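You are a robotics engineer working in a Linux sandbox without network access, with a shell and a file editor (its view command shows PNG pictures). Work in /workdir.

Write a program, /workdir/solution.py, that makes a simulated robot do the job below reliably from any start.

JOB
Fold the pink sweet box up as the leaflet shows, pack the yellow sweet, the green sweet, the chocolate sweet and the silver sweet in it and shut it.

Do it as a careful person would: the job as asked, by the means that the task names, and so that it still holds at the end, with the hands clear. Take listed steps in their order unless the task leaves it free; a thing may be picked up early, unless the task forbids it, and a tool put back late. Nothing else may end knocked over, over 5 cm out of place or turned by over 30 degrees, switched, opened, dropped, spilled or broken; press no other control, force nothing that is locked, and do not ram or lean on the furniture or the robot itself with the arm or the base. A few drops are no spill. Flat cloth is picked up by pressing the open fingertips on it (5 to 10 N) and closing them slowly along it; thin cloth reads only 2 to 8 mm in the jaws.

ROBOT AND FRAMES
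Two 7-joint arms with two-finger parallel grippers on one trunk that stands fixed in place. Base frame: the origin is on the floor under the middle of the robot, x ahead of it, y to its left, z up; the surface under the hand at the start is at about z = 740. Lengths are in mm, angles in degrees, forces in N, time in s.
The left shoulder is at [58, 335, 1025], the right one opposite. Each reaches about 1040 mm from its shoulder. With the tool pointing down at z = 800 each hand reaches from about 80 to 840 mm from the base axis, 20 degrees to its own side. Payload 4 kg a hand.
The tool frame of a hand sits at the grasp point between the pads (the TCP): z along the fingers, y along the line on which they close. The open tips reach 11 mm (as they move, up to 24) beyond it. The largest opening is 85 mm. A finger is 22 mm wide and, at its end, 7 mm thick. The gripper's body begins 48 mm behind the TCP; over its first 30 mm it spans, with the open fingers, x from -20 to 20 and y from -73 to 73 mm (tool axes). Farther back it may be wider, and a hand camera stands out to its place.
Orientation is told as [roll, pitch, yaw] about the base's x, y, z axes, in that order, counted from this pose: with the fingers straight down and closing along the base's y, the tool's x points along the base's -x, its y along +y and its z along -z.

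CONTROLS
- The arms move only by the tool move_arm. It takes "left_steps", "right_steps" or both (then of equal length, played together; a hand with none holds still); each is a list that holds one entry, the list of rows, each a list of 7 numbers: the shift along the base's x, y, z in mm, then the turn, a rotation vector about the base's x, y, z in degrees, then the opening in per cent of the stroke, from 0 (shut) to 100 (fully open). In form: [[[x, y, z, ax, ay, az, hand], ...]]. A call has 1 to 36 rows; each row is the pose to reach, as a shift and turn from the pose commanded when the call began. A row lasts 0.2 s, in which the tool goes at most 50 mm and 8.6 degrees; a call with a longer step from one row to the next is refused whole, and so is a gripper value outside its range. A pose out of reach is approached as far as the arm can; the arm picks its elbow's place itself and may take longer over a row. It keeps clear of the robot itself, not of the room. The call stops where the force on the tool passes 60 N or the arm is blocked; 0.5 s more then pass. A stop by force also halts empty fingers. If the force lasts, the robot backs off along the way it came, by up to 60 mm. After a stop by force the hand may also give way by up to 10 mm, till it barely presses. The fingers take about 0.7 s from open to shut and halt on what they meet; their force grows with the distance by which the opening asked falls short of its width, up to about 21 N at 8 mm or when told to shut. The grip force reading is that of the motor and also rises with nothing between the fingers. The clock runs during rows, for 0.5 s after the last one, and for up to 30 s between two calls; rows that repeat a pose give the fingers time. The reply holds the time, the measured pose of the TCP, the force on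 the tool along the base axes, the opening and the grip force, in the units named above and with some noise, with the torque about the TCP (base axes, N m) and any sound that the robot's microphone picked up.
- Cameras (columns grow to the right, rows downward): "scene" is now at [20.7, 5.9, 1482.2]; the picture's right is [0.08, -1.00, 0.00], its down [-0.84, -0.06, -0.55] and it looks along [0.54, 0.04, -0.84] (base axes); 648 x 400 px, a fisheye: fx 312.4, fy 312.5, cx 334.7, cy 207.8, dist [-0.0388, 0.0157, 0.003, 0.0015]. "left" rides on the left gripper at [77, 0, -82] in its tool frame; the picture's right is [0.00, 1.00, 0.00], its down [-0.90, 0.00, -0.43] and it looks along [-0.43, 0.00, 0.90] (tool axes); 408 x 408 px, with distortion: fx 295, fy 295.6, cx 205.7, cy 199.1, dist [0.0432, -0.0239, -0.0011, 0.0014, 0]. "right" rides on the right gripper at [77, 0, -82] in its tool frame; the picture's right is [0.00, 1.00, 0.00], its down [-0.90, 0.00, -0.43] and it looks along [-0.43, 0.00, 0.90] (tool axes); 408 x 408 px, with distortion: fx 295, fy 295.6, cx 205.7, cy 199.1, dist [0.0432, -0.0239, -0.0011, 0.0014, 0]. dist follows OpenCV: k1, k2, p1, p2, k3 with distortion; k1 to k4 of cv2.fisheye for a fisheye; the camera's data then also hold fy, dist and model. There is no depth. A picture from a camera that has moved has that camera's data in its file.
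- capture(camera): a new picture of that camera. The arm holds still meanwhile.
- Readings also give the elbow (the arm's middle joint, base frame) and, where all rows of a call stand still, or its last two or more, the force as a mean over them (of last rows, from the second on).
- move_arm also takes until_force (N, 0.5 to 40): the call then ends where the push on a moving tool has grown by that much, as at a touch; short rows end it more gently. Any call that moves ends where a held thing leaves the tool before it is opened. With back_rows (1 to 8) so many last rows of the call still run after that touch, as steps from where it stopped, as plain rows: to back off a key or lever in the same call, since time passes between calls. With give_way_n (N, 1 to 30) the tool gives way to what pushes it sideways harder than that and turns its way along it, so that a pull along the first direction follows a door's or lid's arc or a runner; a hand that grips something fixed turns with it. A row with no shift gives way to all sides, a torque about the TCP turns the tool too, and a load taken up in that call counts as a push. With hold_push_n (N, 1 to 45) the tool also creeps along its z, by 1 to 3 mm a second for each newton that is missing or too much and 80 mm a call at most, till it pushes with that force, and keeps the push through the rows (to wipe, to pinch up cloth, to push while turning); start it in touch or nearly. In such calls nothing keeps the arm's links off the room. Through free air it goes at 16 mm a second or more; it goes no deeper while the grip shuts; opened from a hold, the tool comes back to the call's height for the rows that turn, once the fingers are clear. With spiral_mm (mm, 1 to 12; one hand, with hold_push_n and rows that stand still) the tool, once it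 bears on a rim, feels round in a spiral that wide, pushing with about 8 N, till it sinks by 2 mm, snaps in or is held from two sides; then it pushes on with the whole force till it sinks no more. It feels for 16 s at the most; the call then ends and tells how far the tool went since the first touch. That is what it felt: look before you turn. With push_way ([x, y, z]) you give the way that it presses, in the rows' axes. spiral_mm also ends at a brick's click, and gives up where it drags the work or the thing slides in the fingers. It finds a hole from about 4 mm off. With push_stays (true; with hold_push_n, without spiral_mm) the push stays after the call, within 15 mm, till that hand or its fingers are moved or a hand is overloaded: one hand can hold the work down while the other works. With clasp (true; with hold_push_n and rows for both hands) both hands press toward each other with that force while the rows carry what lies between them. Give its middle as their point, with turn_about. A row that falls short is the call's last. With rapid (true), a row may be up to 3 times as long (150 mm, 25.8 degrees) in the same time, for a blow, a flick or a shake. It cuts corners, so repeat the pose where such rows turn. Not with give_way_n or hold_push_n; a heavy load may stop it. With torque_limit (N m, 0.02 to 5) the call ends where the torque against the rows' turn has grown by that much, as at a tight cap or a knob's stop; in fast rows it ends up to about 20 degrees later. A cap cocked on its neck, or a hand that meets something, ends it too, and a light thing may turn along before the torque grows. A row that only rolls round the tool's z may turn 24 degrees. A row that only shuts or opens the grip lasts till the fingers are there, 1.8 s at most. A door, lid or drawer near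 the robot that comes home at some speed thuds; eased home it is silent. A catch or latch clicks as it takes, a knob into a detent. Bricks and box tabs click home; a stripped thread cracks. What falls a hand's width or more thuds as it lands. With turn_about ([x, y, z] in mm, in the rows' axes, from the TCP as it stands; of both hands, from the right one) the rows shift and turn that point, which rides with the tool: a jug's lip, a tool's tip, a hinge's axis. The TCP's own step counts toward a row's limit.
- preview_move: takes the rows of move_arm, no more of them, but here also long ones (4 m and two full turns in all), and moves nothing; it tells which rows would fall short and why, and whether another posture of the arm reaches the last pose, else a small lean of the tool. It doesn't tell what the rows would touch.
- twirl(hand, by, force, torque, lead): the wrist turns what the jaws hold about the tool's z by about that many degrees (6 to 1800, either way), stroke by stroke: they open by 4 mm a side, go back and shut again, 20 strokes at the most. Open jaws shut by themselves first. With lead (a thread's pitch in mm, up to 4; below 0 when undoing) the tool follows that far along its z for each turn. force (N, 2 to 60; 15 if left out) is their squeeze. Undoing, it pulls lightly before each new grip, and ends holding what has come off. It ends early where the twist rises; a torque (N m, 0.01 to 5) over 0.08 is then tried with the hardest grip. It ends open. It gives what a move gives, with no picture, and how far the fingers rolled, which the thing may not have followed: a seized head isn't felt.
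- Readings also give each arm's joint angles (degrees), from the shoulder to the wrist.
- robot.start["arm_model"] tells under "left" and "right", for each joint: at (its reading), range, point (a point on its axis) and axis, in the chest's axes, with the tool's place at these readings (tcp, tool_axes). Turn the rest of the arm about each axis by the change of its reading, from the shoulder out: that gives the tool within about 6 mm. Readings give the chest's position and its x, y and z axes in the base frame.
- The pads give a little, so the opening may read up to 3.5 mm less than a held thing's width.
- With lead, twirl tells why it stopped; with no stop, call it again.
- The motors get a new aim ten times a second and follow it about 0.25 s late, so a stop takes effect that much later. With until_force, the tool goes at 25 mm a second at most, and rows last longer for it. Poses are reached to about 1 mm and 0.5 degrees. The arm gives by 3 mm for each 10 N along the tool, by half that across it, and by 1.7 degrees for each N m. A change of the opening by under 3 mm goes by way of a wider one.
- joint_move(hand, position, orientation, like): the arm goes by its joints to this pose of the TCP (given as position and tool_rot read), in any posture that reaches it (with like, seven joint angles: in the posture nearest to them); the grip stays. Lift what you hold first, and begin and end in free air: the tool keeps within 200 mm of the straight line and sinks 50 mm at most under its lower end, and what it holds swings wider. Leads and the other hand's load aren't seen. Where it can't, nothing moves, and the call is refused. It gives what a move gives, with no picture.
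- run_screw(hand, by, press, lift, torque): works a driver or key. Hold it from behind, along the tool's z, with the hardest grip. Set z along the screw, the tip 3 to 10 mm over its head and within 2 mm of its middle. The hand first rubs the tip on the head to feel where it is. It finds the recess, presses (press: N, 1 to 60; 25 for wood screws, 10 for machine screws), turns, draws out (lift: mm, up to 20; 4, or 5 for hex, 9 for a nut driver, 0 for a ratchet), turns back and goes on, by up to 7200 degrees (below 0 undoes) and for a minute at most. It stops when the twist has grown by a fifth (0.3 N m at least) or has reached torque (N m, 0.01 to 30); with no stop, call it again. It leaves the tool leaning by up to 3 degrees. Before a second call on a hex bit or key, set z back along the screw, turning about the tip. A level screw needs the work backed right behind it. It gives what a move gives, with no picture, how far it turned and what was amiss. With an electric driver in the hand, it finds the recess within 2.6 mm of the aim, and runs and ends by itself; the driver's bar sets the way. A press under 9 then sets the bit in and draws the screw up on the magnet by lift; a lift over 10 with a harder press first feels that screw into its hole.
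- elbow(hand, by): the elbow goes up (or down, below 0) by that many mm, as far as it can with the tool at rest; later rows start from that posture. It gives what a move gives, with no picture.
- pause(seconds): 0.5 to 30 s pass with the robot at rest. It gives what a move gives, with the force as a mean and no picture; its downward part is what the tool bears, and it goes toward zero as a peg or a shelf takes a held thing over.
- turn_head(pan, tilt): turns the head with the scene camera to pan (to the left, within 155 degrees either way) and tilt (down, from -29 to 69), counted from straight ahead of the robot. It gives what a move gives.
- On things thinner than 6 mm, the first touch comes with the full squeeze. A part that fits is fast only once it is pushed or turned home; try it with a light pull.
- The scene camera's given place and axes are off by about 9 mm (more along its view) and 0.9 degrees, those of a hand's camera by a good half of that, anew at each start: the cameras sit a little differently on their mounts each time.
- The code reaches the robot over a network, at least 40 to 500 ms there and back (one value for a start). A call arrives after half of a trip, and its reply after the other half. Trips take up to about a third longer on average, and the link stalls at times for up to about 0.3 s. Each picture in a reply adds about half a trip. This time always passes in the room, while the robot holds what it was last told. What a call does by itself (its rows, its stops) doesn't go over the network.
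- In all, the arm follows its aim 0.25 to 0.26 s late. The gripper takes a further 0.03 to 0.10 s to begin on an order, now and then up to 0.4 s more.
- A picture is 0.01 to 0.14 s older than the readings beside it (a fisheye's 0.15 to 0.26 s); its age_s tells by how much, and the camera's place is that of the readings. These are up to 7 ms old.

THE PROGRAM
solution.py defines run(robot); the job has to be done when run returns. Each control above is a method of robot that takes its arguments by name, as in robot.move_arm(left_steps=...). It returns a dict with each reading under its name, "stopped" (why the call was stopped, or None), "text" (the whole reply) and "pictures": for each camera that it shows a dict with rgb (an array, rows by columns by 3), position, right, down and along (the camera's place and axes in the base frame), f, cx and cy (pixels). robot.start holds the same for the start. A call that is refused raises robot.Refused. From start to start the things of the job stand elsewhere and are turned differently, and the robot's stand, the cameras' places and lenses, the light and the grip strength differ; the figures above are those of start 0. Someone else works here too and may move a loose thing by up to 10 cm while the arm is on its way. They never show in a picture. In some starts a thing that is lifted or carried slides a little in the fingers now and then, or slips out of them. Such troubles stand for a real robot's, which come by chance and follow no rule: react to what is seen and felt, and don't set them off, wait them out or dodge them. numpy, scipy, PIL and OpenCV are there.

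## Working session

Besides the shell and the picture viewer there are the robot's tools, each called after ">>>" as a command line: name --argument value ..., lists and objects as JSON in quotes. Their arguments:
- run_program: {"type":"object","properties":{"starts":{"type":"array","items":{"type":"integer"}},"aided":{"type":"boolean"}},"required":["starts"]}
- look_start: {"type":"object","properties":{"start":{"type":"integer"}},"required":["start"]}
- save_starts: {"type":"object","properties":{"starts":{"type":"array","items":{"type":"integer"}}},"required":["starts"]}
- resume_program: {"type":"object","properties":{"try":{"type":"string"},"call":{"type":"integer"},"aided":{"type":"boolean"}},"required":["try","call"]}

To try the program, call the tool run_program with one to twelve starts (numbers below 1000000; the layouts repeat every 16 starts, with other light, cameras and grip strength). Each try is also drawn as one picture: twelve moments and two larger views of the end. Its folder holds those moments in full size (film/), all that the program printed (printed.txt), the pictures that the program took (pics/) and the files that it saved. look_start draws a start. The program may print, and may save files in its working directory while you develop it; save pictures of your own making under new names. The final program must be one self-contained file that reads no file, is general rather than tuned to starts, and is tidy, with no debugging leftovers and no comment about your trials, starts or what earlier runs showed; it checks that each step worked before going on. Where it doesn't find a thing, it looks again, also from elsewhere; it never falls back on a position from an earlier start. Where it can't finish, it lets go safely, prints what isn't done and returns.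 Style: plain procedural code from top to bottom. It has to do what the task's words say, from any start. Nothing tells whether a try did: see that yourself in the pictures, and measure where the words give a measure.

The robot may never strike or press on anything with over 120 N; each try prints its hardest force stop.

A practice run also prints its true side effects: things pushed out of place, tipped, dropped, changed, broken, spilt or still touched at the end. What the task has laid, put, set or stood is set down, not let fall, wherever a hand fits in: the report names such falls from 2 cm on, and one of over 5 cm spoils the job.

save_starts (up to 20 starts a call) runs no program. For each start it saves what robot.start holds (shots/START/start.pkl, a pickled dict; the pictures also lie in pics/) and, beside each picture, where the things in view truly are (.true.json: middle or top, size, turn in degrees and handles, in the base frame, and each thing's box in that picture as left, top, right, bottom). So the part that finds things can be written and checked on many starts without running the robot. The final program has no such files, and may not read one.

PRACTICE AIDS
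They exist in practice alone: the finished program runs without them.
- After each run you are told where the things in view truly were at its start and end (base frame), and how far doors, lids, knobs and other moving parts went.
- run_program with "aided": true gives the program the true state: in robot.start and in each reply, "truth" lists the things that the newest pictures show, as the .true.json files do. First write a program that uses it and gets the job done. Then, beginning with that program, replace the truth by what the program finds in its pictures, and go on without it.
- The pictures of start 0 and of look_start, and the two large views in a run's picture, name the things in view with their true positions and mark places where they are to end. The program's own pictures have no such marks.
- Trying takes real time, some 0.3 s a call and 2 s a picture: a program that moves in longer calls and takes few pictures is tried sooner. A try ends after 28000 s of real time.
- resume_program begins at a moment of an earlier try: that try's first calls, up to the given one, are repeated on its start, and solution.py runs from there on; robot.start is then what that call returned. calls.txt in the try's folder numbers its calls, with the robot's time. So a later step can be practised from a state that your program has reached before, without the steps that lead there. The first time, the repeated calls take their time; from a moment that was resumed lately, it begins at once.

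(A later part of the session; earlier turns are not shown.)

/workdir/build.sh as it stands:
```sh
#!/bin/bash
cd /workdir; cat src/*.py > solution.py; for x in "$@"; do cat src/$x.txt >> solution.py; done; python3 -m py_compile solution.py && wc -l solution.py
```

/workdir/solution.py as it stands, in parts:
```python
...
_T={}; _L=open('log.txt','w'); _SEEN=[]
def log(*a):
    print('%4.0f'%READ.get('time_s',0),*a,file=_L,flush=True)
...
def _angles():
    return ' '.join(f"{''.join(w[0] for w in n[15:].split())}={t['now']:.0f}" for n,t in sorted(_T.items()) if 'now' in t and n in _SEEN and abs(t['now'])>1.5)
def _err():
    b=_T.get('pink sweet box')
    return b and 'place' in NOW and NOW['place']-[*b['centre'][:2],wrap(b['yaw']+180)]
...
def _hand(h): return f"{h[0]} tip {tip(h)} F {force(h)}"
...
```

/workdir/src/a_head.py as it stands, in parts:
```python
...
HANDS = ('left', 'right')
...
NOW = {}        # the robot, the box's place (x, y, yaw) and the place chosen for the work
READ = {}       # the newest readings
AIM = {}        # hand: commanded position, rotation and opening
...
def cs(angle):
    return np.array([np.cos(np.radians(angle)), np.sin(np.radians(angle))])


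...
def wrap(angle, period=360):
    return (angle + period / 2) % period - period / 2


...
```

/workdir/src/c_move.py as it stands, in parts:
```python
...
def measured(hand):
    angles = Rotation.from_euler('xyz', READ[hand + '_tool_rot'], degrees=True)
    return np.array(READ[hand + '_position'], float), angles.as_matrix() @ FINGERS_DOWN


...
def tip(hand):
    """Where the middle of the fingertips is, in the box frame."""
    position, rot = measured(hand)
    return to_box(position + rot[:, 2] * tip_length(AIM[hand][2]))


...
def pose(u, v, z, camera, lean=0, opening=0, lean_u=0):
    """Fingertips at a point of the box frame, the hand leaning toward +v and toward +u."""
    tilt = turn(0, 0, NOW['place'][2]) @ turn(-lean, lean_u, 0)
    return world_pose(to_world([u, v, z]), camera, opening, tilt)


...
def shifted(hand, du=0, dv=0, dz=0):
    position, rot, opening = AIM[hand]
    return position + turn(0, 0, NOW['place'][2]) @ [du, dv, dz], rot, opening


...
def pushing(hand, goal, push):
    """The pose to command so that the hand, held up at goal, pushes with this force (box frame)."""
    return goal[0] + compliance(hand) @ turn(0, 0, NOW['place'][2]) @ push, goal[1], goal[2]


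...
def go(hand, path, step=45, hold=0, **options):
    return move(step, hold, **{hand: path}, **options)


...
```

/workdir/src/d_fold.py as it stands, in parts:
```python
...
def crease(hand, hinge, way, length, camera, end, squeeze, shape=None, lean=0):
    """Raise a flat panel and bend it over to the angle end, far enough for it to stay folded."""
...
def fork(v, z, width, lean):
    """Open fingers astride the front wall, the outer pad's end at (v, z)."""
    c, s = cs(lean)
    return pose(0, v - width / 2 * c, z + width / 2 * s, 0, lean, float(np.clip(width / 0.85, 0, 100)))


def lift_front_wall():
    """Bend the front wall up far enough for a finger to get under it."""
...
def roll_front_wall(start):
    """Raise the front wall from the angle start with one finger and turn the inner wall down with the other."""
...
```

>>> run_program --starts '[7]' --aided true

```text
start 7: the program ran to its end; ended at 473 s after 235 calls; force stops 0; side effects: none; picture: runs/057_start7/film.png
truly, at the start (base frame, mm): pink sweet box middle [405.0, -164.0, 741.0], turned -171.0 degrees; yellow sweet middle [500.0, 163.0, 753.0], turned 57.0 degrees; pink sweet box inside top [405.0, -166.0, 743.0], turned -171.0 degrees; green sweet middle [540.0, 225.0, 753.0], turned 57.0 degrees; chocolate sweet middle [438.0, 204.0, 753.0], turned 57.0 degrees; silver sweet middle [478.0, 266.0, 752.0], turned 57.0 degrees; pink sweet box front wall middle [390.0, -63.0, 741.0], turned to -0.0 degrees (shut 90.0, open 0.0); pink sweet box left front ear middle [505.0, -45.0, 741.0], turned to -0.0 degrees (shut 90.0, open 0.0); pink sweet box left side middle [521.0, -147.0, 741.0], turned to 0.0 degrees (shut 90.0, open 0.0); sweets tray middle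 [489.0, 214.0, 746.0], turned 57.0 degrees; pink sweet box wall top middle [385.0, -35.0, 741.0], turned to -0.0 degrees (shut 90.0, open 0.0); pink sweet box inner wall middle [381.0, -7.0, 741.0], turned to -0.0 degrees (shut 90.0, open 0.0); sweet box leaflet middle [676.0, -214.0, 873.0], turned -85.0 degrees; pink sweet box back wall middle [421.0, -265.0, 741.0], turned to -0.0 degrees (shut 90.0, open 0.0); pink sweet box left back ear middle [536.0, -247.0, 741.0], turned to 0.0 degrees (shut 90.0, open 0.0); pink sweet box right front ear middle [274.0, -81.0, 741.0], turned to -0.0 degrees (shut 90.0, open 0.0)
truly, at the end (base frame, mm): pink sweet box middle [360.0, -194.0, 741.0], turned 179.0 degrees; yellow sweet middle [500.0, 163.0, 753.0], turned 57.0 degrees; pink sweet box inside top [360.0, -196.0, 743.0], turned 179.0 degrees; green sweet middle [540.0, 225.0, 753.0], turned 57.0 degrees; chocolate sweet middle [438.0, 204.0, 753.0], turned 57.0 degrees; silver sweet middle [478.0, 266.0, 752.0], turned 57.0 degrees; pink sweet box left side middle [452.0, -195.0, 767.0], turned to 89.6 degrees (shut 90.0, open 0.0); pink sweet box wall top middle [361.0, -121.0, 793.0], turned to 82.8 degrees (shut 90.0, open 0.0); pink sweet box left back ear middle [423.0, -273.0, 767.0], turned to 80.0 degrees (shut 90.0, open 0.0); pink sweet box inner wall middle [361.0, -124.0, 768.0], turned to 96.3 degrees (shut 90.0, open 0.0); pink sweet box front wall middle [361.0, -117.0, 767.0], turned to 89.5 degrees (shut 90.0, open 0.0); pink sweet box right back ear middle [295.0, -272.0, 768.0], turned to 79.1 degrees (shut 90.0, open 0.0); pink sweet box back wall middle [359.0, -296.0, 742.0], turned to 0.0 degrees (shut 90.0, open 0.0); pink sweet box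 right side middle [268.0, -193.0, 767.0], turned to 88.9 degrees (shut 90.0, open 0.0); pink sweet box left lid wing middle [443.0, -398.0, 761.0], turned to 93.6 degrees (shut 90.0, open 0.0); pink sweet box lid middle [357.0, -393.0, 741.0], turned to -0.0 degrees (shut 90.0, open 0.0)
truly, parts that move: pink sweet box front wall turns from 90 (shut) to 0 (open) degrees: -0 at the start, -0.1 to 89.9 on the way, 89.5 at the end; pink sweet box left front ear turns from 90 (shut) to 0 (open) degrees: -0 at the start, -78.9 to 148.6 on the way, 89.6 at the end; pink sweet box left side turns from 90 (shut) to 0 (open) degrees: 0 at the start, 0 to 161.5 on the way, 89.6 at the end; pink sweet box wall top turns from 90 (shut) to 0 (open) degrees: -0 at the start, -0 to 154.6 on the way, 82.8 at the end; pink sweet box inner wall turns from 90 (shut) to 0 (open) degrees: -0 at the start, -0 to 108.4 on the way, 96.3 at the end; pink sweet box back wall turns from 90 (shut) to 0 (open) degrees: -0 at the start, -0.2 to 3 on the way, 0 at the end; pink sweet box left back ear turns from 90 (shut) to 0 (open) degrees: 0 at the start, -78.9 to 152.2 on the way, 80 at the end; pink sweet box right front ear turns from 90 (shut) to 0 (open) degrees: -0 at the start, -78.8 to 148.1 on the way, 89.6 at the end
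FAILED the back wall could not be raised
```

```bash
cd /workdir; cat > tmp/l.sh <<'EOF'
#!/bin/bash
# l.sh RUN_START pattern [n]: log from the first line that matches, without the wall angles
awk -v p="$2" '$0~p{f=1} f' /workdir/runs/$1/log.txt | head -${3:-200} | sed -E 's/ (l|r)(fe|s)=(8[7-9]|90)//g; s/ fw=(89|90)//; s/ +/ /g; s/\[ /[/g' | cut -c1-${4:-230}
EOF
chmod +x tmp/l.sh; tmp/l.sh 057_start7 "== fold_sides"
```

```text
 145 == fold_sides call 65 j7 {'left': 144.5, 'right': 85.8} ls=86 rbe=-38 rfe=-38 rs=85
 145 locate 67 ('left',) moved 3.8 err [0. 1.2 0.1] mis [0.03, 0.01]
 156 fold near front ear 81.0 [0.014, 0.048] lbe=-39 ls=86 rbe=-38 rfe=78 rs=83
 167 fold far front ear 81.0 [0.015, 0.047] lbe=-39 lfe=78 ls=83 rbe=-38 rfe=78 rs=83
 174 edge (0, 127.6) off -1.0 l tip [1.2 193.3 0. ] F [1.9 11. 1.3]
 190 creased {} iw=10 lbe=-39 lfe=78 ls=83 rbe=-38 rfe=78 rs=82 wt=85
 195 edge (0, 76.5) off -1.4 l tip [-0.2 138.9 0.2] F [-0.6 8.4 2.6]
 216 . 93 l tip [1.1 62.3 13.2] F [-0.8 1.9 5.3] w28.5 iw=55 lbe=-39 rbe=-38 wt=98 
 217 . 94 l tip [1.2 62.7 10.5] F [-0.6 0.7 5. ] w28.5 iw=57 lbe=-39 rbe=-38 wt=98 
 218 . 95 l tip [0.9 64.8 8.5] F [1.8 -6.7 0.3] w25.0 iw=64 lbe=-39 rbe=-38 wt=96 
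 220 . 96 l tip [-0.3 66.2 9.4] F [2.1 -9.4 -3.6] w24.6 iw=65 lbe=-39 rbe=-38 wt=95 
 221 . 97 l tip [-0.8 66.8 11.9] F [2. -10.4 -4.3] w24.3 iw=67 lbe=-39 rbe=-38 wt=94 
 223 . 98 l tip [-1.1 67.4 14.2] F [1.3 -11.6 -5.4] w24.0 bw=2 iw=69 lbe=-39 rbe=-38 wt=92 
 225 . 99 l tip [-1.3 69.2 17.1] F [0.9 -8. -4.4] w20.3 bw=3 iw=83 lbe=-39 rbe=-38 wt=83 
 227 . 100 l tip [0.6 65. 10.1] F [1.1 3.1 0.4] w29.0 iw=84 lbe=-39 rbe=-38 wt=82 
 228 . 101 l tip [1. 64.8 9.2] F [-0.2 3.7 3.4] w29.0 iw=84 lbe=-39 rbe=-38 wt=83 
 229 . 102 l tip [0.9 71. 8.5] F [0.1 3.5 -0.3] w16.3 iw=97 lbe=-39 rbe=-38 wt=74 
 231 . 103 l tip [0.7 73.1 9.1] F [0.5 5.6 -5.6] w11.2 iw=108 lbe=-39 rbe=-38 wt=70 
 232 . 104 l tip [0.7 73.8 10.6] F [0.7 2.7 -9.1] w9.4 iw=108 lbe=-39 rbe=-38 wt=72 
 234 . 105 l tip [0.7 73.9 10.4] F [-0.3 2. -9.5] w9.4 iw=107 lbe=-39 rbe=-38 wt=73 
 234 ! call 106 move_arm ['heard: click, click']
 235 . 106 l tip [1.2 72.7 15.8] F [0.3 -0.6 0.1] w38.5 iw=97 lbe=-39 rbe=-38 wt=82 
 236 . 107 l tip [1.9 72.9 111.1] F [-0.6 -0.5 0.2] w38.5 iw=97 lbe=-39 rbe=-38 wt=82 
 236 fold front 90.0 [0.236, 0.208, 0.143, 0.036] iw=97 lbe=-39 rbe=-38 wt=82
 241 == fold_front call 112 j7 {'left': 155.9, 'right': 46.6} iw=97 lbe=-39 rbe=-38 wt=82
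 245 locate 115 ('left',) moved 4.3 err [-0.9 0.2 -0. ] mis [0.02, 0.01]
 251 press True l tip [0.9 -0.7 6.4] F [0.6 3.2 35.6]
 251 locate 121 ('left', 'right') moved 1.9 err [-1.1 -0.6 -0. ] mis [0.03, 0.05, 0.01]
 263 fold near back ear 81.0 [0.007, 0.04] iw=97 lbe=-39 rbe=79 wt=82
 274 fold far back ear 81.0 [0.007, 0.037] iw=97 lbe=80 rbe=79 wt=82
 281 == fold_back_ears call 135 j7 {'left': 132.0, 'right': 99.9} iw=97 lbe=80 wt=82
 284 locate 138 ('left',) moved 1.3 err [-1. 0.5 -0.1] mis [0.02, 0.02]
 291 press True l tip [-0.2 -150.2 7.1] F [-0.2 0.2 33.7]
 291 locate 144 ('left', 'right') moved 1.7 err [-0.7 -0.4 0.2] mis [0.02, 0.0, 0.01]
 303 edge (87.5, -225) off 0.1 r tip [139.4 -225.3 0. ] F [11.2 0.8 2. ]
 318 creased {'lean': 0} lbe=80 llw=94 rbe=79 wt=82
 326 edge (-87.5, -225) off -10.5 r tip [-128.8 -228.9 4.5] F [-1.4 2.1 1.9]
 342 creased {'lean': -25} lbe=80 llw=94 rbe=79 wt=82
 352 edge (0, -271.4) off -1.4 r tip [0.8 -324. 0.2] F [0.2 -12.6 -0.5]
 364 creased {} lbe=80 llw=94 lf=52 rbe=79 wt=83
 369 == crease_lid call 171 j7 {'left': 139.5, 'right': 57.8} lbe=80 llw=94 lf=52 rbe=79 wt=83
 370 locate 174 ('left',) moved 2.7 err [-0.6 0. 0.7] mis [0.07, 0.02]
 377 press True l tip [45.3 -15.6 7. ] F [0.8 0.6 25.4]
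 377 locate 180 ('left', 'right') moved 1.1 err [-1. 0.6 0.5] mis [0.08, 0.01, 0.14]
 401 fold back 0.0 [0.109, 0.139, 0.178, 0.217, 0.255, 0.295] iw=96 lbe=80 llw=94 rbe=79 wt=83
 406 locate 195 ('left',) moved 1.5 err [-0.4 1.1 0.8] mis [0.07, 0.02]
 412 press True l tip [45.7 -15.6 7.1] F [0.5 -0.1 24.9]
 412 locate 201 ('left', 'right') moved 2.1 err [-1. 0.1 0.4] mis [0.08, 0.01, 0.14]
 437 fold back 0.0 [0.109, 0.131, 0.174, 0.212, 0.251, 0.293] iw=96 lbe=80 llw=94 rbe=79 wt=83
 440 locate 216 ('left',) moved 2.3 err [-0.3 1. 0.9] mis [0.08, 0.02]
 446 press True l tip [45.6 -16. 6.9] F [-0. 0.3 26. ]
 446 locate 222 ('left', 'right') moved 2.2 err [-0.7 0.4 0.2] mis [0.07, 0.0, 0.13]
 471 fold back 0.0 [0.108, 0.129, 0.17, 0.209, 0.247, 0.287] iw=96 lbe=80 llw=94 rbe=79 wt=83
 471 FAILED the back wall could not be raised
 471 END iw=96 lbe=80 llw=94 rbe=79 wt=83 [-0.7 -0.6 0.2]
```

View /workdir/runs/057_start7/film.png

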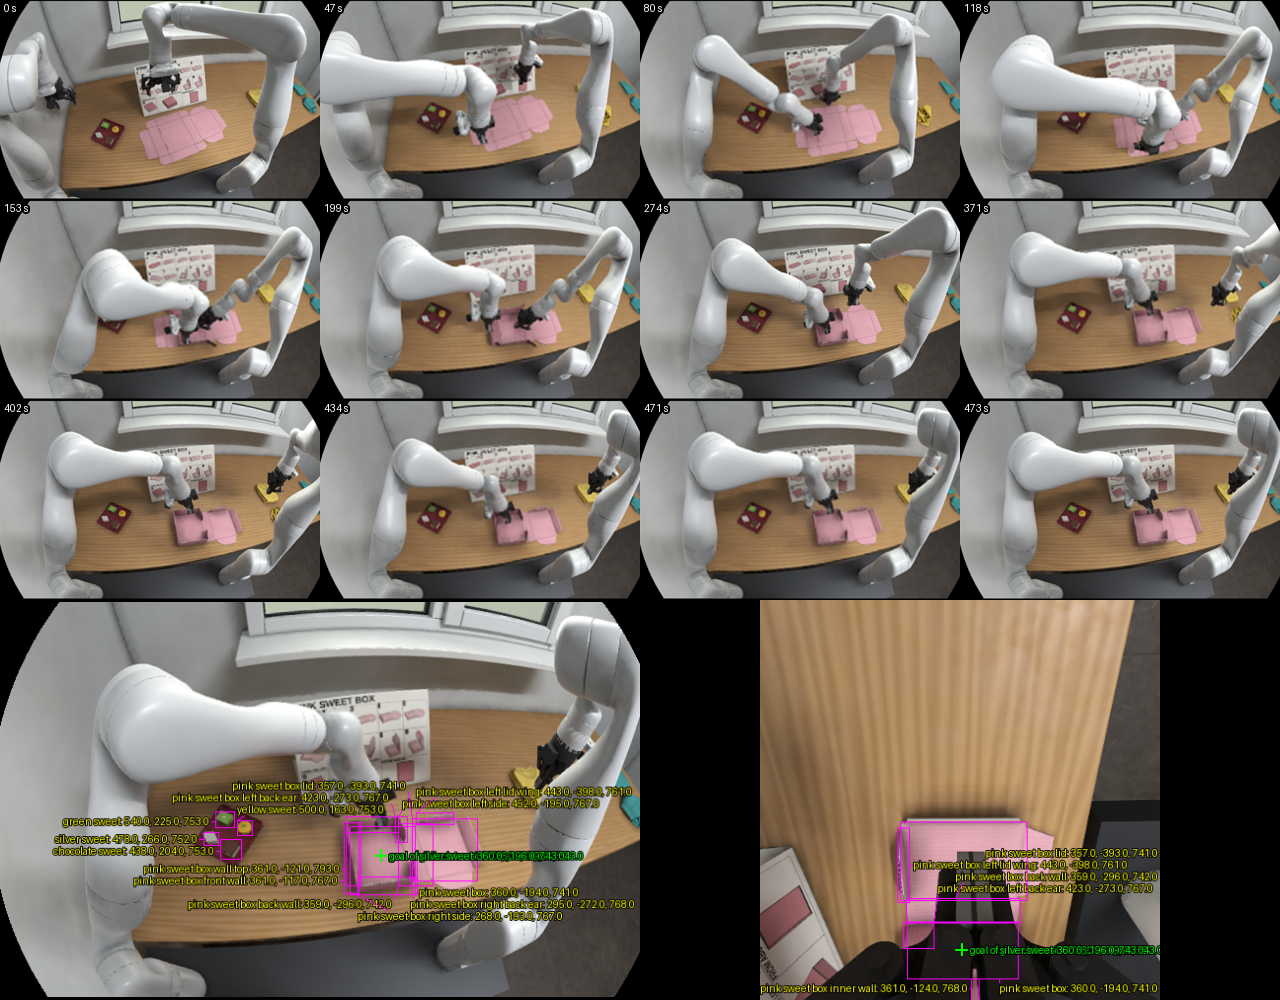

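```bash
cd /workdir
cat > src/x2.txt <<'EOF'
def _exp(robot):
    NOW['robot']=robot; READ.update(robot.start); NOW['place']=np.array([360.3,-185.0,0.])
    b=_T['pink sweet box']; NOW['place']=np.array([*b['centre'][:2],wrap(b['yaw']+180)])
    for h in HANDS: AIM[h]=(*measured(h),READ[h+'_gripper_width']/.85)
    def sh(): print(_hand('left'),'w',READ['left_gripper_width'],'g',READ['left_gripper_force'],' '.join(x for x in _angles().split() if x[:2] in('fw','wt','iw','bw')))
    sh()
    go('left', fork(79, 10, 30, -10), 8, hold=2); sh()
    go('left', shifted('left', dz=np.clip(8 - tip('left')[2], -6, 2)), hold=1); sh()
    for v,z,lean in ((69,8,-10),(70,9,-4),(71,10,2),(72,11,8),(73,12,0)):
        go('left', pose(0, v, z, 0, lean), hold=3); sh()
        if READ['left_gripper_width'] < 11: break
_run=_exp
EOF
./build.sh debug x2; sed -n 88,96p runs/057_start7/calls.txt | cut -c1-100
```

```text
1106 solution.py
88 200.0 s move_arm
89 201.1 s move_arm
90 205.2 s move_arm
91 209.2 s move_arm
92 214.2 s move_arm
93 215.5 s move_arm
94 216.7 s move_arm
95 218.2 s move_arm
96 219.7 s move_arm
```

>>> resume_program --try "057_start7" --call 92 --aided true

```text
start 7: the program ran to its end; ended at 223 s after 8 calls; force stops 0; side effects: sweet box is still touched; sweet box front is still touched; sweet box inner is still touched; picture: runs/058_start7/film.png
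truly, at the start (base frame, mm): pink sweet box middle [405.0, -164.0, 741.0], turned -171.0 degrees; yellow sweet middle [500.0, 163.0, 753.0], turned 57.0 degrees; pink sweet box inside top [405.0, -166.0, 743.0], turned -171.0 degrees; green sweet middle [540.0, 225.0, 753.0], turned 57.0 degrees; chocolate sweet middle [438.0, 204.0, 753.0], turned 57.0 degrees; silver sweet middle [478.0, 266.0, 752.0], turned 57.0 degrees; pink sweet box front wall middle [390.0, -63.0, 741.0], turned to -0.0 degrees (shut 90.0, open 0.0); pink sweet box left front ear middle [505.0, -45.0, 741.0], turned to -0.0 degrees (shut 90.0, open 0.0); pink sweet box left side middle [521.0, -147.0, 741.0], turned to 0.0 degrees (shut 90.0, open 0.0); sweets tray middle [489.0, 214.0, 746.0], turned 57.0 degrees; pink sweet box wall top middle [385.0, -35.0, 741.0], turned to -0.0 degrees (shut 90.0, open 0.0); pink sweet box inner wall middle [381.0, -7.0, 741.0], turned to -0.0 degrees (shut 90.0, open 0.0); sweet box leaflet middle [676.0, -214.0, 873.0], turned -85.0 degrees; pink sweet box back wall middle [421.0, -265.0, 741.0], turned to -0.0 degrees (shut 90.0, open 0.0); pink sweet box left back ear middle [536.0, -247.0, 741.0], turned to 0.0 degrees (shut 90.0, open 0.0); pink sweet box right front ear middle [274.0, -81.0, 741.0], turned to -0.0 degrees (shut 90.0, open 0.0)
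truly, at the end (base frame, mm): pink sweet box middle [360.0, -190.0, 741.0], turned 179.0 degrees; yellow sweet middle [500.0, 163.0, 753.0], turned 57.0 degrees; pink sweet box inside top [360.0, -192.0, 743.0], turned 179.0 degrees; green sweet middle [540.0, 225.0, 753.0], turned 57.0 degrees; chocolate sweet middle [438.0, 204.0, 753.0], turned 57.0 degrees; silver sweet middle [478.0, 266.0, 752.0], turned 57.0 degrees; pink sweet box inner wall middle [361.0, -131.0, 782.0], turned to 91.4 degrees (shut 90.0, open 0.0); pink sweet box front wall middle [361.0, -111.0, 767.0], turned to 83.1 degrees (shut 90.0, open 0.0); pink sweet box wall top middle [361.0, -110.0, 795.0], turned to 43.0 degrees (shut 90.0, open 0.0); pink sweet box left front ear middle [423.0, -117.0, 767.0], turned to 89.2 degrees (shut 90.0, open 0.0); pink sweet box back wall middle [359.0, -292.0, 742.0], turned to 0.3 degrees (shut 90.0, open 0.0); pink sweet box right front ear middle [299.0, -116.0, 767.0], turned to 89.2 degrees (shut 90.0, open 0.0); pink sweet box right side middle [268.0, -189.0, 767.0], turned to 89.5 degrees (shut 90.0, open 0.0); pink sweet box left side middle [452.0, -191.0, 767.0], turned to 89.5 degrees (shut 90.0, open 0.0); pink sweet box right back ear middle [249.0, -284.0, 767.0], turned to -38.4 degrees (shut 90.0, open 0.0); pink sweet box left back ear middle [468.0, -287.0, 767.0], turned to -38.8 degrees (shut 90.0, open 0.0)
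truly, parts that move: pink sweet box front wall turns from 90 (shut) to 0 (open) degrees: -0 at the start, -0.1 to 89 on the way, 83.1 at the end; pink sweet box left front ear turns from 90 (shut) to 0 (open) degrees: -0 at the start, -78.8 to 148.9 on the way, 89.2 at the end; pink sweet box left side turns from 90 (shut) to 0 (open) degrees: 0 at the start, 0 to 161.5 on the way, 89.5 at the end; pink sweet box wall top turns from 90 (shut) to 0 (open) degrees: -0 at the start, -0 to 154.6 on the way, 43 at the end; pink sweet box inner wall turns from 90 (shut) to 0 (open) degrees: -0 at the start, -0 to 91.4 on the way, 91.4 at the end; pink sweet box back wall turns from 90 (shut) to 0 (open) degrees: -0 at the start, -0 to 0.3 on the way, 0.3 at the end; pink sweet box left back ear turns from 90 (shut) to 0 (open) degrees: 0 at the start, -78.8 to 0 on the way, -38.8 at the end; pink sweet box right front ear turns from 90 (shut) to 0 (open) degrees: -0 at the start, -78.8 to 148.5 on the way, 89.2 at the end
l tip [-0.3 60.9 25. ] F [-3.3  1.1 15.9] w 55.2 g 19.5 fw=77 iw=36 wt=79
l tip [ 0.2 62.5  5. ] F [-3.1  0.3 11.5] w 52.8 g 17.8 fw=85 iw=55 wt=75
l tip [ 0.2 62.6  5. ] F [-1.1 -1.6  8.9] w 52.8 g 17.2 fw=85 iw=55 wt=75
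l tip [ 0.6 63.6  3.7] F [-0.6 -7.2  6.4] w 51.9 g 16.1 fw=84 iw=58 wt=73
l tip [-0.1 62.6  2.3] F [  0.7 -12.9  -1. ] w 48.7 g 18.9 fw=84 iw=63 wt=68
l tip [-0.5 62.9  1.2] F [  1.  -16.3   1.4] w 47.0 g 17.3 fw=83 iw=67 wt=64
l tip [-0.5 61.2  3.9] F [  0.8 -20.4  -0.1] w 47.0 g 18.5 fw=81 iw=69 wt=58
l tip [-0.6 66.9  2.3] F [  2.2 -14.1  -1.9] w 44.0 g 16.3 fw=83 iw=91 wt=43
```

```bash
cd /workdir; cat > src/x2.txt <<'EOF'
def _exp(robot):
    NOW['robot']=robot; READ.update(robot.start)
    b=_T['pink sweet box']; NOW['place']=np.array([*b['centre'][:2],wrap(b['yaw']+180)]); print(NOW['place'])
    for h in HANDS: AIM[h]=(*measured(h),READ[h+'_gripper_width']/.85)
    def sh(t=''): print(t,_hand('left'),'w',READ['left_gripper_width'],'g',READ['left_gripper_force'],' '.join(x for x in _angles().split() if x[:2] in('fw','wt','iw','bw')),_err()[1].round())
    def under_wall(angle):
        if angle < 60:
            return [77.5, 1] + 51.1 * cs(angle) - 15 * cs(60)
        return [77.5, 1] + 36 * cs(angle)
    def over_inner_wall(angle):
        c, s = cs(angle)
        v, z = [69.7 - s, 52 + c] - np.interp(angle, [0, 40, 65], [38, 43, 43]) * cs(angle)
        lean = np.interp(angle, [-20, 0, 60], [30, 25, 0])
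        width = (77.5 - v) / cs(lean)[0]
        return pushing('left', fork(77.5, z - width * cs(lean)[1], width, lean), [0, -2, -4 * c])
    sh()
    go('left', [pushing('left', fork(*under_wall(a), 85, 30), [0, -4, 0]) for a in range(20, 91, 5)], hold=1); sh('up')
    for a0 in (-20,0,20,40,60):
        go('left', [over_inner_wall(a) for a in range(a0, min(66,a0+20), 5)], 8); sh(a0)
    go('left', fork(79, 10, 30, -10), 8, hold=2); sh()
    go('left', shifted('left', dz=np.clip(8 - tip('left')[2], -6, 2)), hold=1); sh()
    for v,z,lean in ((69,8,-10),(70,9,-4),(71,10,2),(72,11,8),(73,12,0)):
        go('left', pose(0, v, z, 0, lean), hold=3); sh()
        if READ['left_gripper_width'] < 11: break
_run=_exp
EOF
./build.sh debug x2
```

```text
1119 solution.py
```

>>> resume_program --try "057_start7" --call 90 --aided true

```text
start 7: the program ran to its end; ended at 226 s after 14 calls; force stops 0; side effects: sweet box is still touched; sweet box front is still touched; sweet box inner is still touched; picture: runs/059_start7/film.png
truly, at the start (base frame, mm): pink sweet box middle [405.0, -164.0, 741.0], turned -171.0 degrees; yellow sweet middle [500.0, 163.0, 753.0], turned 57.0 degrees; pink sweet box inside top [405.0, -166.0, 743.0], turned -171.0 degrees; green sweet middle [540.0, 225.0, 753.0], turned 57.0 degrees; chocolate sweet middle [438.0, 204.0, 753.0], turned 57.0 degrees; silver sweet middle [478.0, 266.0, 752.0], turned 57.0 degrees; pink sweet box front wall middle [390.0, -63.0, 741.0], turned to -0.0 degrees (shut 90.0, open 0.0); pink sweet box left front ear middle [505.0, -45.0, 741.0], turned to -0.0 degrees (shut 90.0, open 0.0); pink sweet box left side middle [521.0, -147.0, 741.0], turned to 0.0 degrees (shut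 90.0, open 0.0); sweets tray middle [489.0, 214.0, 746.0], turned 57.0 degrees; pink sweet box wall top middle [385.0, -35.0, 741.0], turned to -0.0 degrees (shut 90.0, open 0.0); pink sweet box inner wall middle [381.0, -7.0, 741.0], turned to -0.0 degrees (shut 90.0, open 0.0); sweet box leaflet middle [676.0, -214.0, 873.0], turned -85.0 degrees; pink sweet box back wall middle [421.0, -265.0, 741.0], turned to -0.0 degrees (shut 90.0, open 0.0); pink sweet box left back ear middle [536.0, -247.0, 741.0], turned to 0.0 degrees (shut 90.0, open 0.0); pink sweet box right front ear middle [274.0, -81.0, 741.0], turned to -0.0 degrees (shut 90.0, open 0.0)
truly, at the end (base frame, mm): pink sweet box middle [361.0, -196.0, 741.0], turned 180.0 degrees; yellow sweet middle [500.0, 163.0, 753.0], turned 57.0 degrees; pink sweet box inside top [361.0, -198.0, 743.0], turned 180.0 degrees; green sweet middle [540.0, 225.0, 753.0], turned 57.0 degrees; chocolate sweet middle [438.0, 204.0, 753.0], turned 57.0 degrees; silver sweet middle [478.0, 266.0, 752.0], turned 57.0 degrees; pink sweet box inner wall middle [361.0, -134.0, 769.0], turned to 67.0 degrees (shut 90.0, open 0.0); pink sweet box wall top middle [361.0, -122.0, 792.0], turned to 93.7 degrees (shut 90.0, open 0.0); pink sweet box front wall middle [361.0, -119.0, 767.0], turned to 88.8 degrees (shut 90.0, open 0.0); pink sweet box back wall middle [360.0, -298.0, 741.0], turned to 0.3 degrees (shut 90.0, open 0.0); pink sweet box right side middle [269.0, -195.0, 767.0], turned to 89.8 degrees (shut 90.0, open 0.0); pink sweet box left side middle [452.0, -197.0, 767.0], turned to 89.8 degrees (shut 90.0, open 0.0); pink sweet box right back ear middle [251.0, -291.0, 767.0], turned to -38.4 degrees (shut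 90.0, open 0.0); pink sweet box left back ear middle [470.0, -292.0, 767.0], turned to -38.8 degrees (shut 90.0, open 0.0); pink sweet box lid middle [359.0, -395.0, 742.0], turned to -0.3 degrees (shut 90.0, open 0.0); pink sweet box right lid wing middle [253.0, -398.0, 742.0], turned to -0.0 degrees (shut 90.0, open 0.0)
truly, parts that move: pink sweet box front wall turns from 90 (shut) to 0 (open) degrees: -0 at the start, -0.1 to 90.8 on the way, 88.8 at the end; pink sweet box left front ear turns from 90 (shut) to 0 (open) degrees: -0 at the start, -78.8 to 148.9 on the way, 89.5 at the end; pink sweet box left side turns from 90 (shut) to 0 (open) degrees: 0 at the start, 0 to 161.5 on the way, 89.8 at the end; pink sweet box wall top turns from 90 (shut) to 0 (open) degrees: -0 at the start, -0 to 154.6 on the way, 93.7 at the end; pink sweet box inner wall turns from 90 (shut) to 0 (open) degrees: -0 at the start, -0 to 67 on the way, 67 at the end; pink sweet box back wall turns from 90 (shut) to 0 (open) degrees: -0 at the start, -0 to 0.3 on the way, 0.3 at the end; pink sweet box left back ear turns from 90 (shut) to 0 (open) degrees: 0 at the start, -78.8 to 0 on the way, -38.8 at the end; pink sweet box right front ear turns from 90 (shut) to 0 (open) degrees: -0 at the start, -78.8 to 148.5 on the way, 89.5 at the end
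[ 361. -196.    0.]
 l tip [ 3.7 90.3 28.3] F [-0.1 -0.2  0.2] w 85.5 g 0.0 fw=23 iw=10 wt=85 0.0
up l tip [-2.  39.8 59. ] F [ 0.   5.3 -2.9] w 85.5 g 0.2 fw=90 iw=9 wt=70 0.0
-20 l tip [-1.9 54.3 46.1] F [-0.1  2.6  1.3] w 51.0 g 2.4 fw=91 iw=13 wt=74 0.0
0 l tip [-1.9 53.9 34.7] F [0.5 2.6 2.3] w 50.1 g 2.4 fw=90 iw=11 wt=95 0.0
20 l tip [-1.8 55.3 27.2] F [-0.8  3.7  6.8] w 45.7 g 3.0 fw=90 iw=22 wt=98 0.0
40 l tip [-1.6 59.8 21.5] F [-1.4  3.8  7.9] w 35.5 g 4.2 fw=90 iw=40 wt=99 0.0
60 l tip [-1.4 62.7 17.9] F [-1.4  6.2 10. ] w 29.6 g 5.3 fw=90 iw=50 wt=99 0.0
 l tip [-1.  66.2 13. ] F [-1.5  8.3 10.2] w 34.2 g 8.2 fw=90 iw=58 wt=99 0.0
 l tip [-0.8 65.7 10.5] F [-2.   9.  14.6] w 35.2 g 8.8 fw=90 iw=58 wt=98 0.0
 l tip [-1.  66.4  9.5] F [ 2.5 -1.7 -0.6] w 33.3 g 19.5 fw=90 iw=61 wt=96 0.0
 l tip [-1.2 66.6 11.2] F [ 0.9 -2.1  1.7] w 26.5 g 19.1 fw=89 iw=65 wt=95 0.0
 l tip [-1.  66.5 12.7] F [ 2.5 -4.7 -0.5] w 23.1 g 20.6 fw=89 iw=66 wt=95 0.0
 l tip [-1.2 66.7 13.7] F [ 1.8 -8.4 -0.4] w 22.6 g 18.3 fw=89 iw=66 wt=94 0.0
 l tip [-1.2 67.5 15.2] F [ 2.2 -8.   1.9] w 22.0 g 18.5 fw=89 iw=67 wt=94 0.0
```

```bash
cd /workdir; cat > src/x2.txt <<'EOF'
END=145
def _exp(robot):
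    NOW['robot']=robot; READ.update(robot.start)
    def tr(): b=_T['pink sweet box']; NOW['place']=np.array([*b['centre'][:2],wrap(b['yaw']+180)])
    for h in HANDS: AIM[h]=(*measured(h),READ[h+'_gripper_width']/.85)
    def sh(t=''): print(t,_hand('left'),'w',READ['left_gripper_width'],'g',READ['left_gripper_force'],' '.join(x for x in _angles().split() if x[:2] in('fw','wt','iw','bw')),_err()[1].round(),'CLICK'*('click' in READ['text']))
    tr(); go('left', pose(0, 200, 60, 90))
    crease('left', (0, 127.6), (0, 1), 54.9, 90, END, 10, hooked); sh('hook'); tr()
    lift_front_wall(); sh('lift'); tr()
    roll_front_wall(20); sh('roll')
    go('left', fork(77.5, 11, 28, 0), 8, hold=2); sh()
    go('left', shifted('left', dz=np.clip(11 - tip('left')[2], -6, 2)), hold=1); sh()
    for v,z in ((69,11),(71,14),(72,17),(73,20)):
        go('left', pose(0, v, z, 0), hold=3); sh()
        if READ['left_gripper_width'] < 11: break
    go('left', pose(0, 73, 14, 0), hold=2); sh()
    go('left', pose(0, 73, 15, 0, 0, 45), hold=2); sh('open')
    go('left', pose(0, 73, 80, 0, 0, 45)); go('left',pose(0,73,62,90),hold=3); sh('up')
    go('left',pose(0,73,47,90),2,hold=2); sh('press')
    go('left',pose(0,73,80,90),hold=2); sh('free')
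_run=_exp
EOF
./build.sh debug x2; sed -n 72,82p runs/057_start7/calls.txt | cut -c1-60
```

```text
1115 solution.py
72 156.3 s capture
73 159.3 s move_arm
74 164.1 s move_arm
75 166.8 s move_arm
76 167.1 s capture
77 167.4 s capture
78 169.2 s move_arm
79 170.5 s move_arm
80 174.3 s move_arm
81 177.2 s move_arm
82 183.8 s move_arm
```

>>> resume_program --try "057_start7" --call 77 --aided true

```text
start 7: the program ran to its end; ended at 232 s after 29 calls; force stops 0; side effects: sweet box is still touched; picture: runs/060_start7/film.png
truly, at the start (base frame, mm): pink sweet box middle [405.0, -164.0, 741.0], turned -171.0 degrees; yellow sweet middle [500.0, 163.0, 753.0], turned 57.0 degrees; pink sweet box inside top [405.0, -166.0, 743.0], turned -171.0 degrees; green sweet middle [540.0, 225.0, 753.0], turned 57.0 degrees; chocolate sweet middle [438.0, 204.0, 753.0], turned 57.0 degrees; silver sweet middle [478.0, 266.0, 752.0], turned 57.0 degrees; pink sweet box front wall middle [390.0, -63.0, 741.0], turned to -0.0 degrees (shut 90.0, open 0.0); pink sweet box left front ear middle [505.0, -45.0, 741.0], turned to -0.0 degrees (shut 90.0, open 0.0); pink sweet box left side middle [521.0, -147.0, 741.0], turned to 0.0 degrees (shut 90.0, open 0.0); sweets tray middle [489.0, 214.0, 746.0], turned 57.0 degrees; pink sweet box wall top middle [385.0, -35.0, 741.0], turned to -0.0 degrees (shut 90.0, open 0.0); pink sweet box inner wall middle [381.0, -7.0, 741.0], turned to -0.0 degrees (shut 90.0, open 0.0); sweet box leaflet middle [676.0, -214.0, 873.0], turned -85.0 degrees; pink sweet box back wall middle [421.0, -265.0, 741.0], turned to -0.0 degrees (shut 90.0, open 0.0); pink sweet box left back ear middle [536.0, -247.0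, 741.0], turned to 0.0 degrees (shut 90.0, open 0.0); pink sweet box right front ear middle [274.0, -81.0, 741.0], turned to -0.0 degrees (shut 90.0, open 0.0)
truly, at the end (base frame, mm): pink sweet box middle [361.0, -196.0, 741.0], turned 179.0 degrees; yellow sweet middle [500.0, 163.0, 753.0], turned 57.0 degrees; pink sweet box inside top [361.0, -198.0, 743.0], turned 179.0 degrees; green sweet middle [540.0, 225.0, 753.0], turned 57.0 degrees; chocolate sweet middle [438.0, 204.0, 753.0], turned 57.0 degrees; silver sweet middle [478.0, 266.0, 752.0], turned 57.0 degrees; pink sweet box wall top middle [362.0, -123.0, 793.0], turned to 89.0 degrees (shut 90.0, open 0.0); pink sweet box back wall middle [360.0, -299.0, 742.0], turned to 0.5 degrees (shut 90.0, open 0.0); pink sweet box inner wall middle [362.0, -127.0, 768.0], turned to 90.2 degrees (shut 90.0, open 0.0); pink sweet box front wall middle [362.0, -119.0, 767.0], turned to 89.4 degrees (shut 90.0, open 0.0); pink sweet box left front ear middle [424.0, -124.0, 767.0], turned to 89.6 degrees (shut 90.0, open 0.0); pink sweet box right front ear middle [299.0, -122.0, 767.0], turned to 89.6 degrees (shut 90.0, open 0.0); pink sweet box right side middle [269.0, -195.0, 767.0], turned to 89.4 degrees (shut 90.0, open 0.0); pink sweet box left side middle [453.0, -197.0, 767.0], turned to 89.5 degrees (shut 90.0, open 0.0); pink sweet box right back ear middle [251.0, -291.0, 767.0], turned to -38.4 degrees (shut 90.0, open 0.0); pink sweet box left back ear middle [470.0, -293.0, 767.0], turned to -38.8 degrees (shut 90.0, open 0.0)
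truly, parts that move: pink sweet box front wall turns from 90 (shut) to 0 (open) degrees: -0 at the start, -0.4 to 90.5 on the way, 89.4 at the end; pink sweet box left front ear turns from 90 (shut) to 0 (open) degrees: -0 at the start, -78.8 to 148.9 on the way, 89.6 at the end; pink sweet box left side turns from 90 (shut) to 0 (open) degrees: 0 at the start, 0 to 161.5 on the way, 89.5 at the end; pink sweet box wall top turns from 90 (shut) to 0 (open) degrees: -0 at the start, -0 to 139.1 on the way, 89 at the end; pink sweet box inner wall turns from 90 (shut) to 0 (open) degrees: -0 at the start, -6.2 to 108.3 on the way, 90.2 at the end; pink sweet box back wall turns from 90 (shut) to 0 (open) degrees: -0 at the start, -0 to 1 on the way, 0.5 at the end; pink sweet box left back ear turns from 90 (shut) to 0 (open) degrees: 0 at the start, -78.8 to 0 on the way, -38.8 at the end; pink sweet box right front ear turns from 90 (shut) to 0 (open) degrees: -0 at the start, -78.8 to 148.5 on the way, 89.6 at the end
hook l tip [ -0.8 161.7  81.6] F [-0.5  0.3  0.2] w 0.0 g 17.6 iw=3 wt=74 0.0 
lift l tip [  0.2 148.   21.8] F [-0.3  0.3  0.2] w 0.0 g 17.8 fw=18 wt=74 0.0 
roll l tip [ 0.1 63.7 10.5] F [ 1.3  0.8 -1.3] w 28.8 g 1.5 fw=89 iw=66 wt=91 0.0 
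 l tip [ 0.1 63.9 10.5] F [ 0.7  0.3 -1.3] w 28.8 g 1.0 fw=89 iw=66 wt=91 0.0 
 l tip [-0.5 64.  11.3] F [ 0.8  0.3 -0.5] w 28.7 g 0.2 fw=89 iw=65 wt=91 0.0 
 l tip [-0.4 68.6 11.4] F [-1.1 -2.2 -0.3] w 19.2 g 21.6 fw=89 iw=87 wt=80 0.0 
 l tip [-0.2 71.4 11.9] F [-1.2 -2.1 -3.6] w 13.0 g 21.9 fw=90 iw=105 wt=70 0.0 
 l tip [-0.2 73.  13.6] F [ -1.5   1.9 -10.5] w 9.1 g 21.5 fw=90 iw=108 wt=72 0.0 
 l tip [-0.2 73.1 12. ] F [ 0.6  1.3 -7.9] w 9.1 g 21.7 fw=90 iw=108 wt=72 0.0 
open l tip [ 0.7 73.  14.8] F [ 0.9 -0.3 -0.5] w 38.6 g 0.1 fw=90 iw=97 wt=82 0.0 CLICK
up l tip [-0.1 72.6 60.8] F [ 0.6  0.  -0.5] w 0.0 g 16.3 fw=90 iw=97 wt=83 0.0 
press l tip [-0.2 71.4 53.6] F [-0.8  1.6 11.9] w 0.0 g 11.9 fw=90 iw=90 wt=89 0.0 
free l tip [ 0.1 73.2 79.1] F [-0.5  0.4 -0.9] w 0.0 g 15.8 fw=89 iw=90 wt=89 0.0
```

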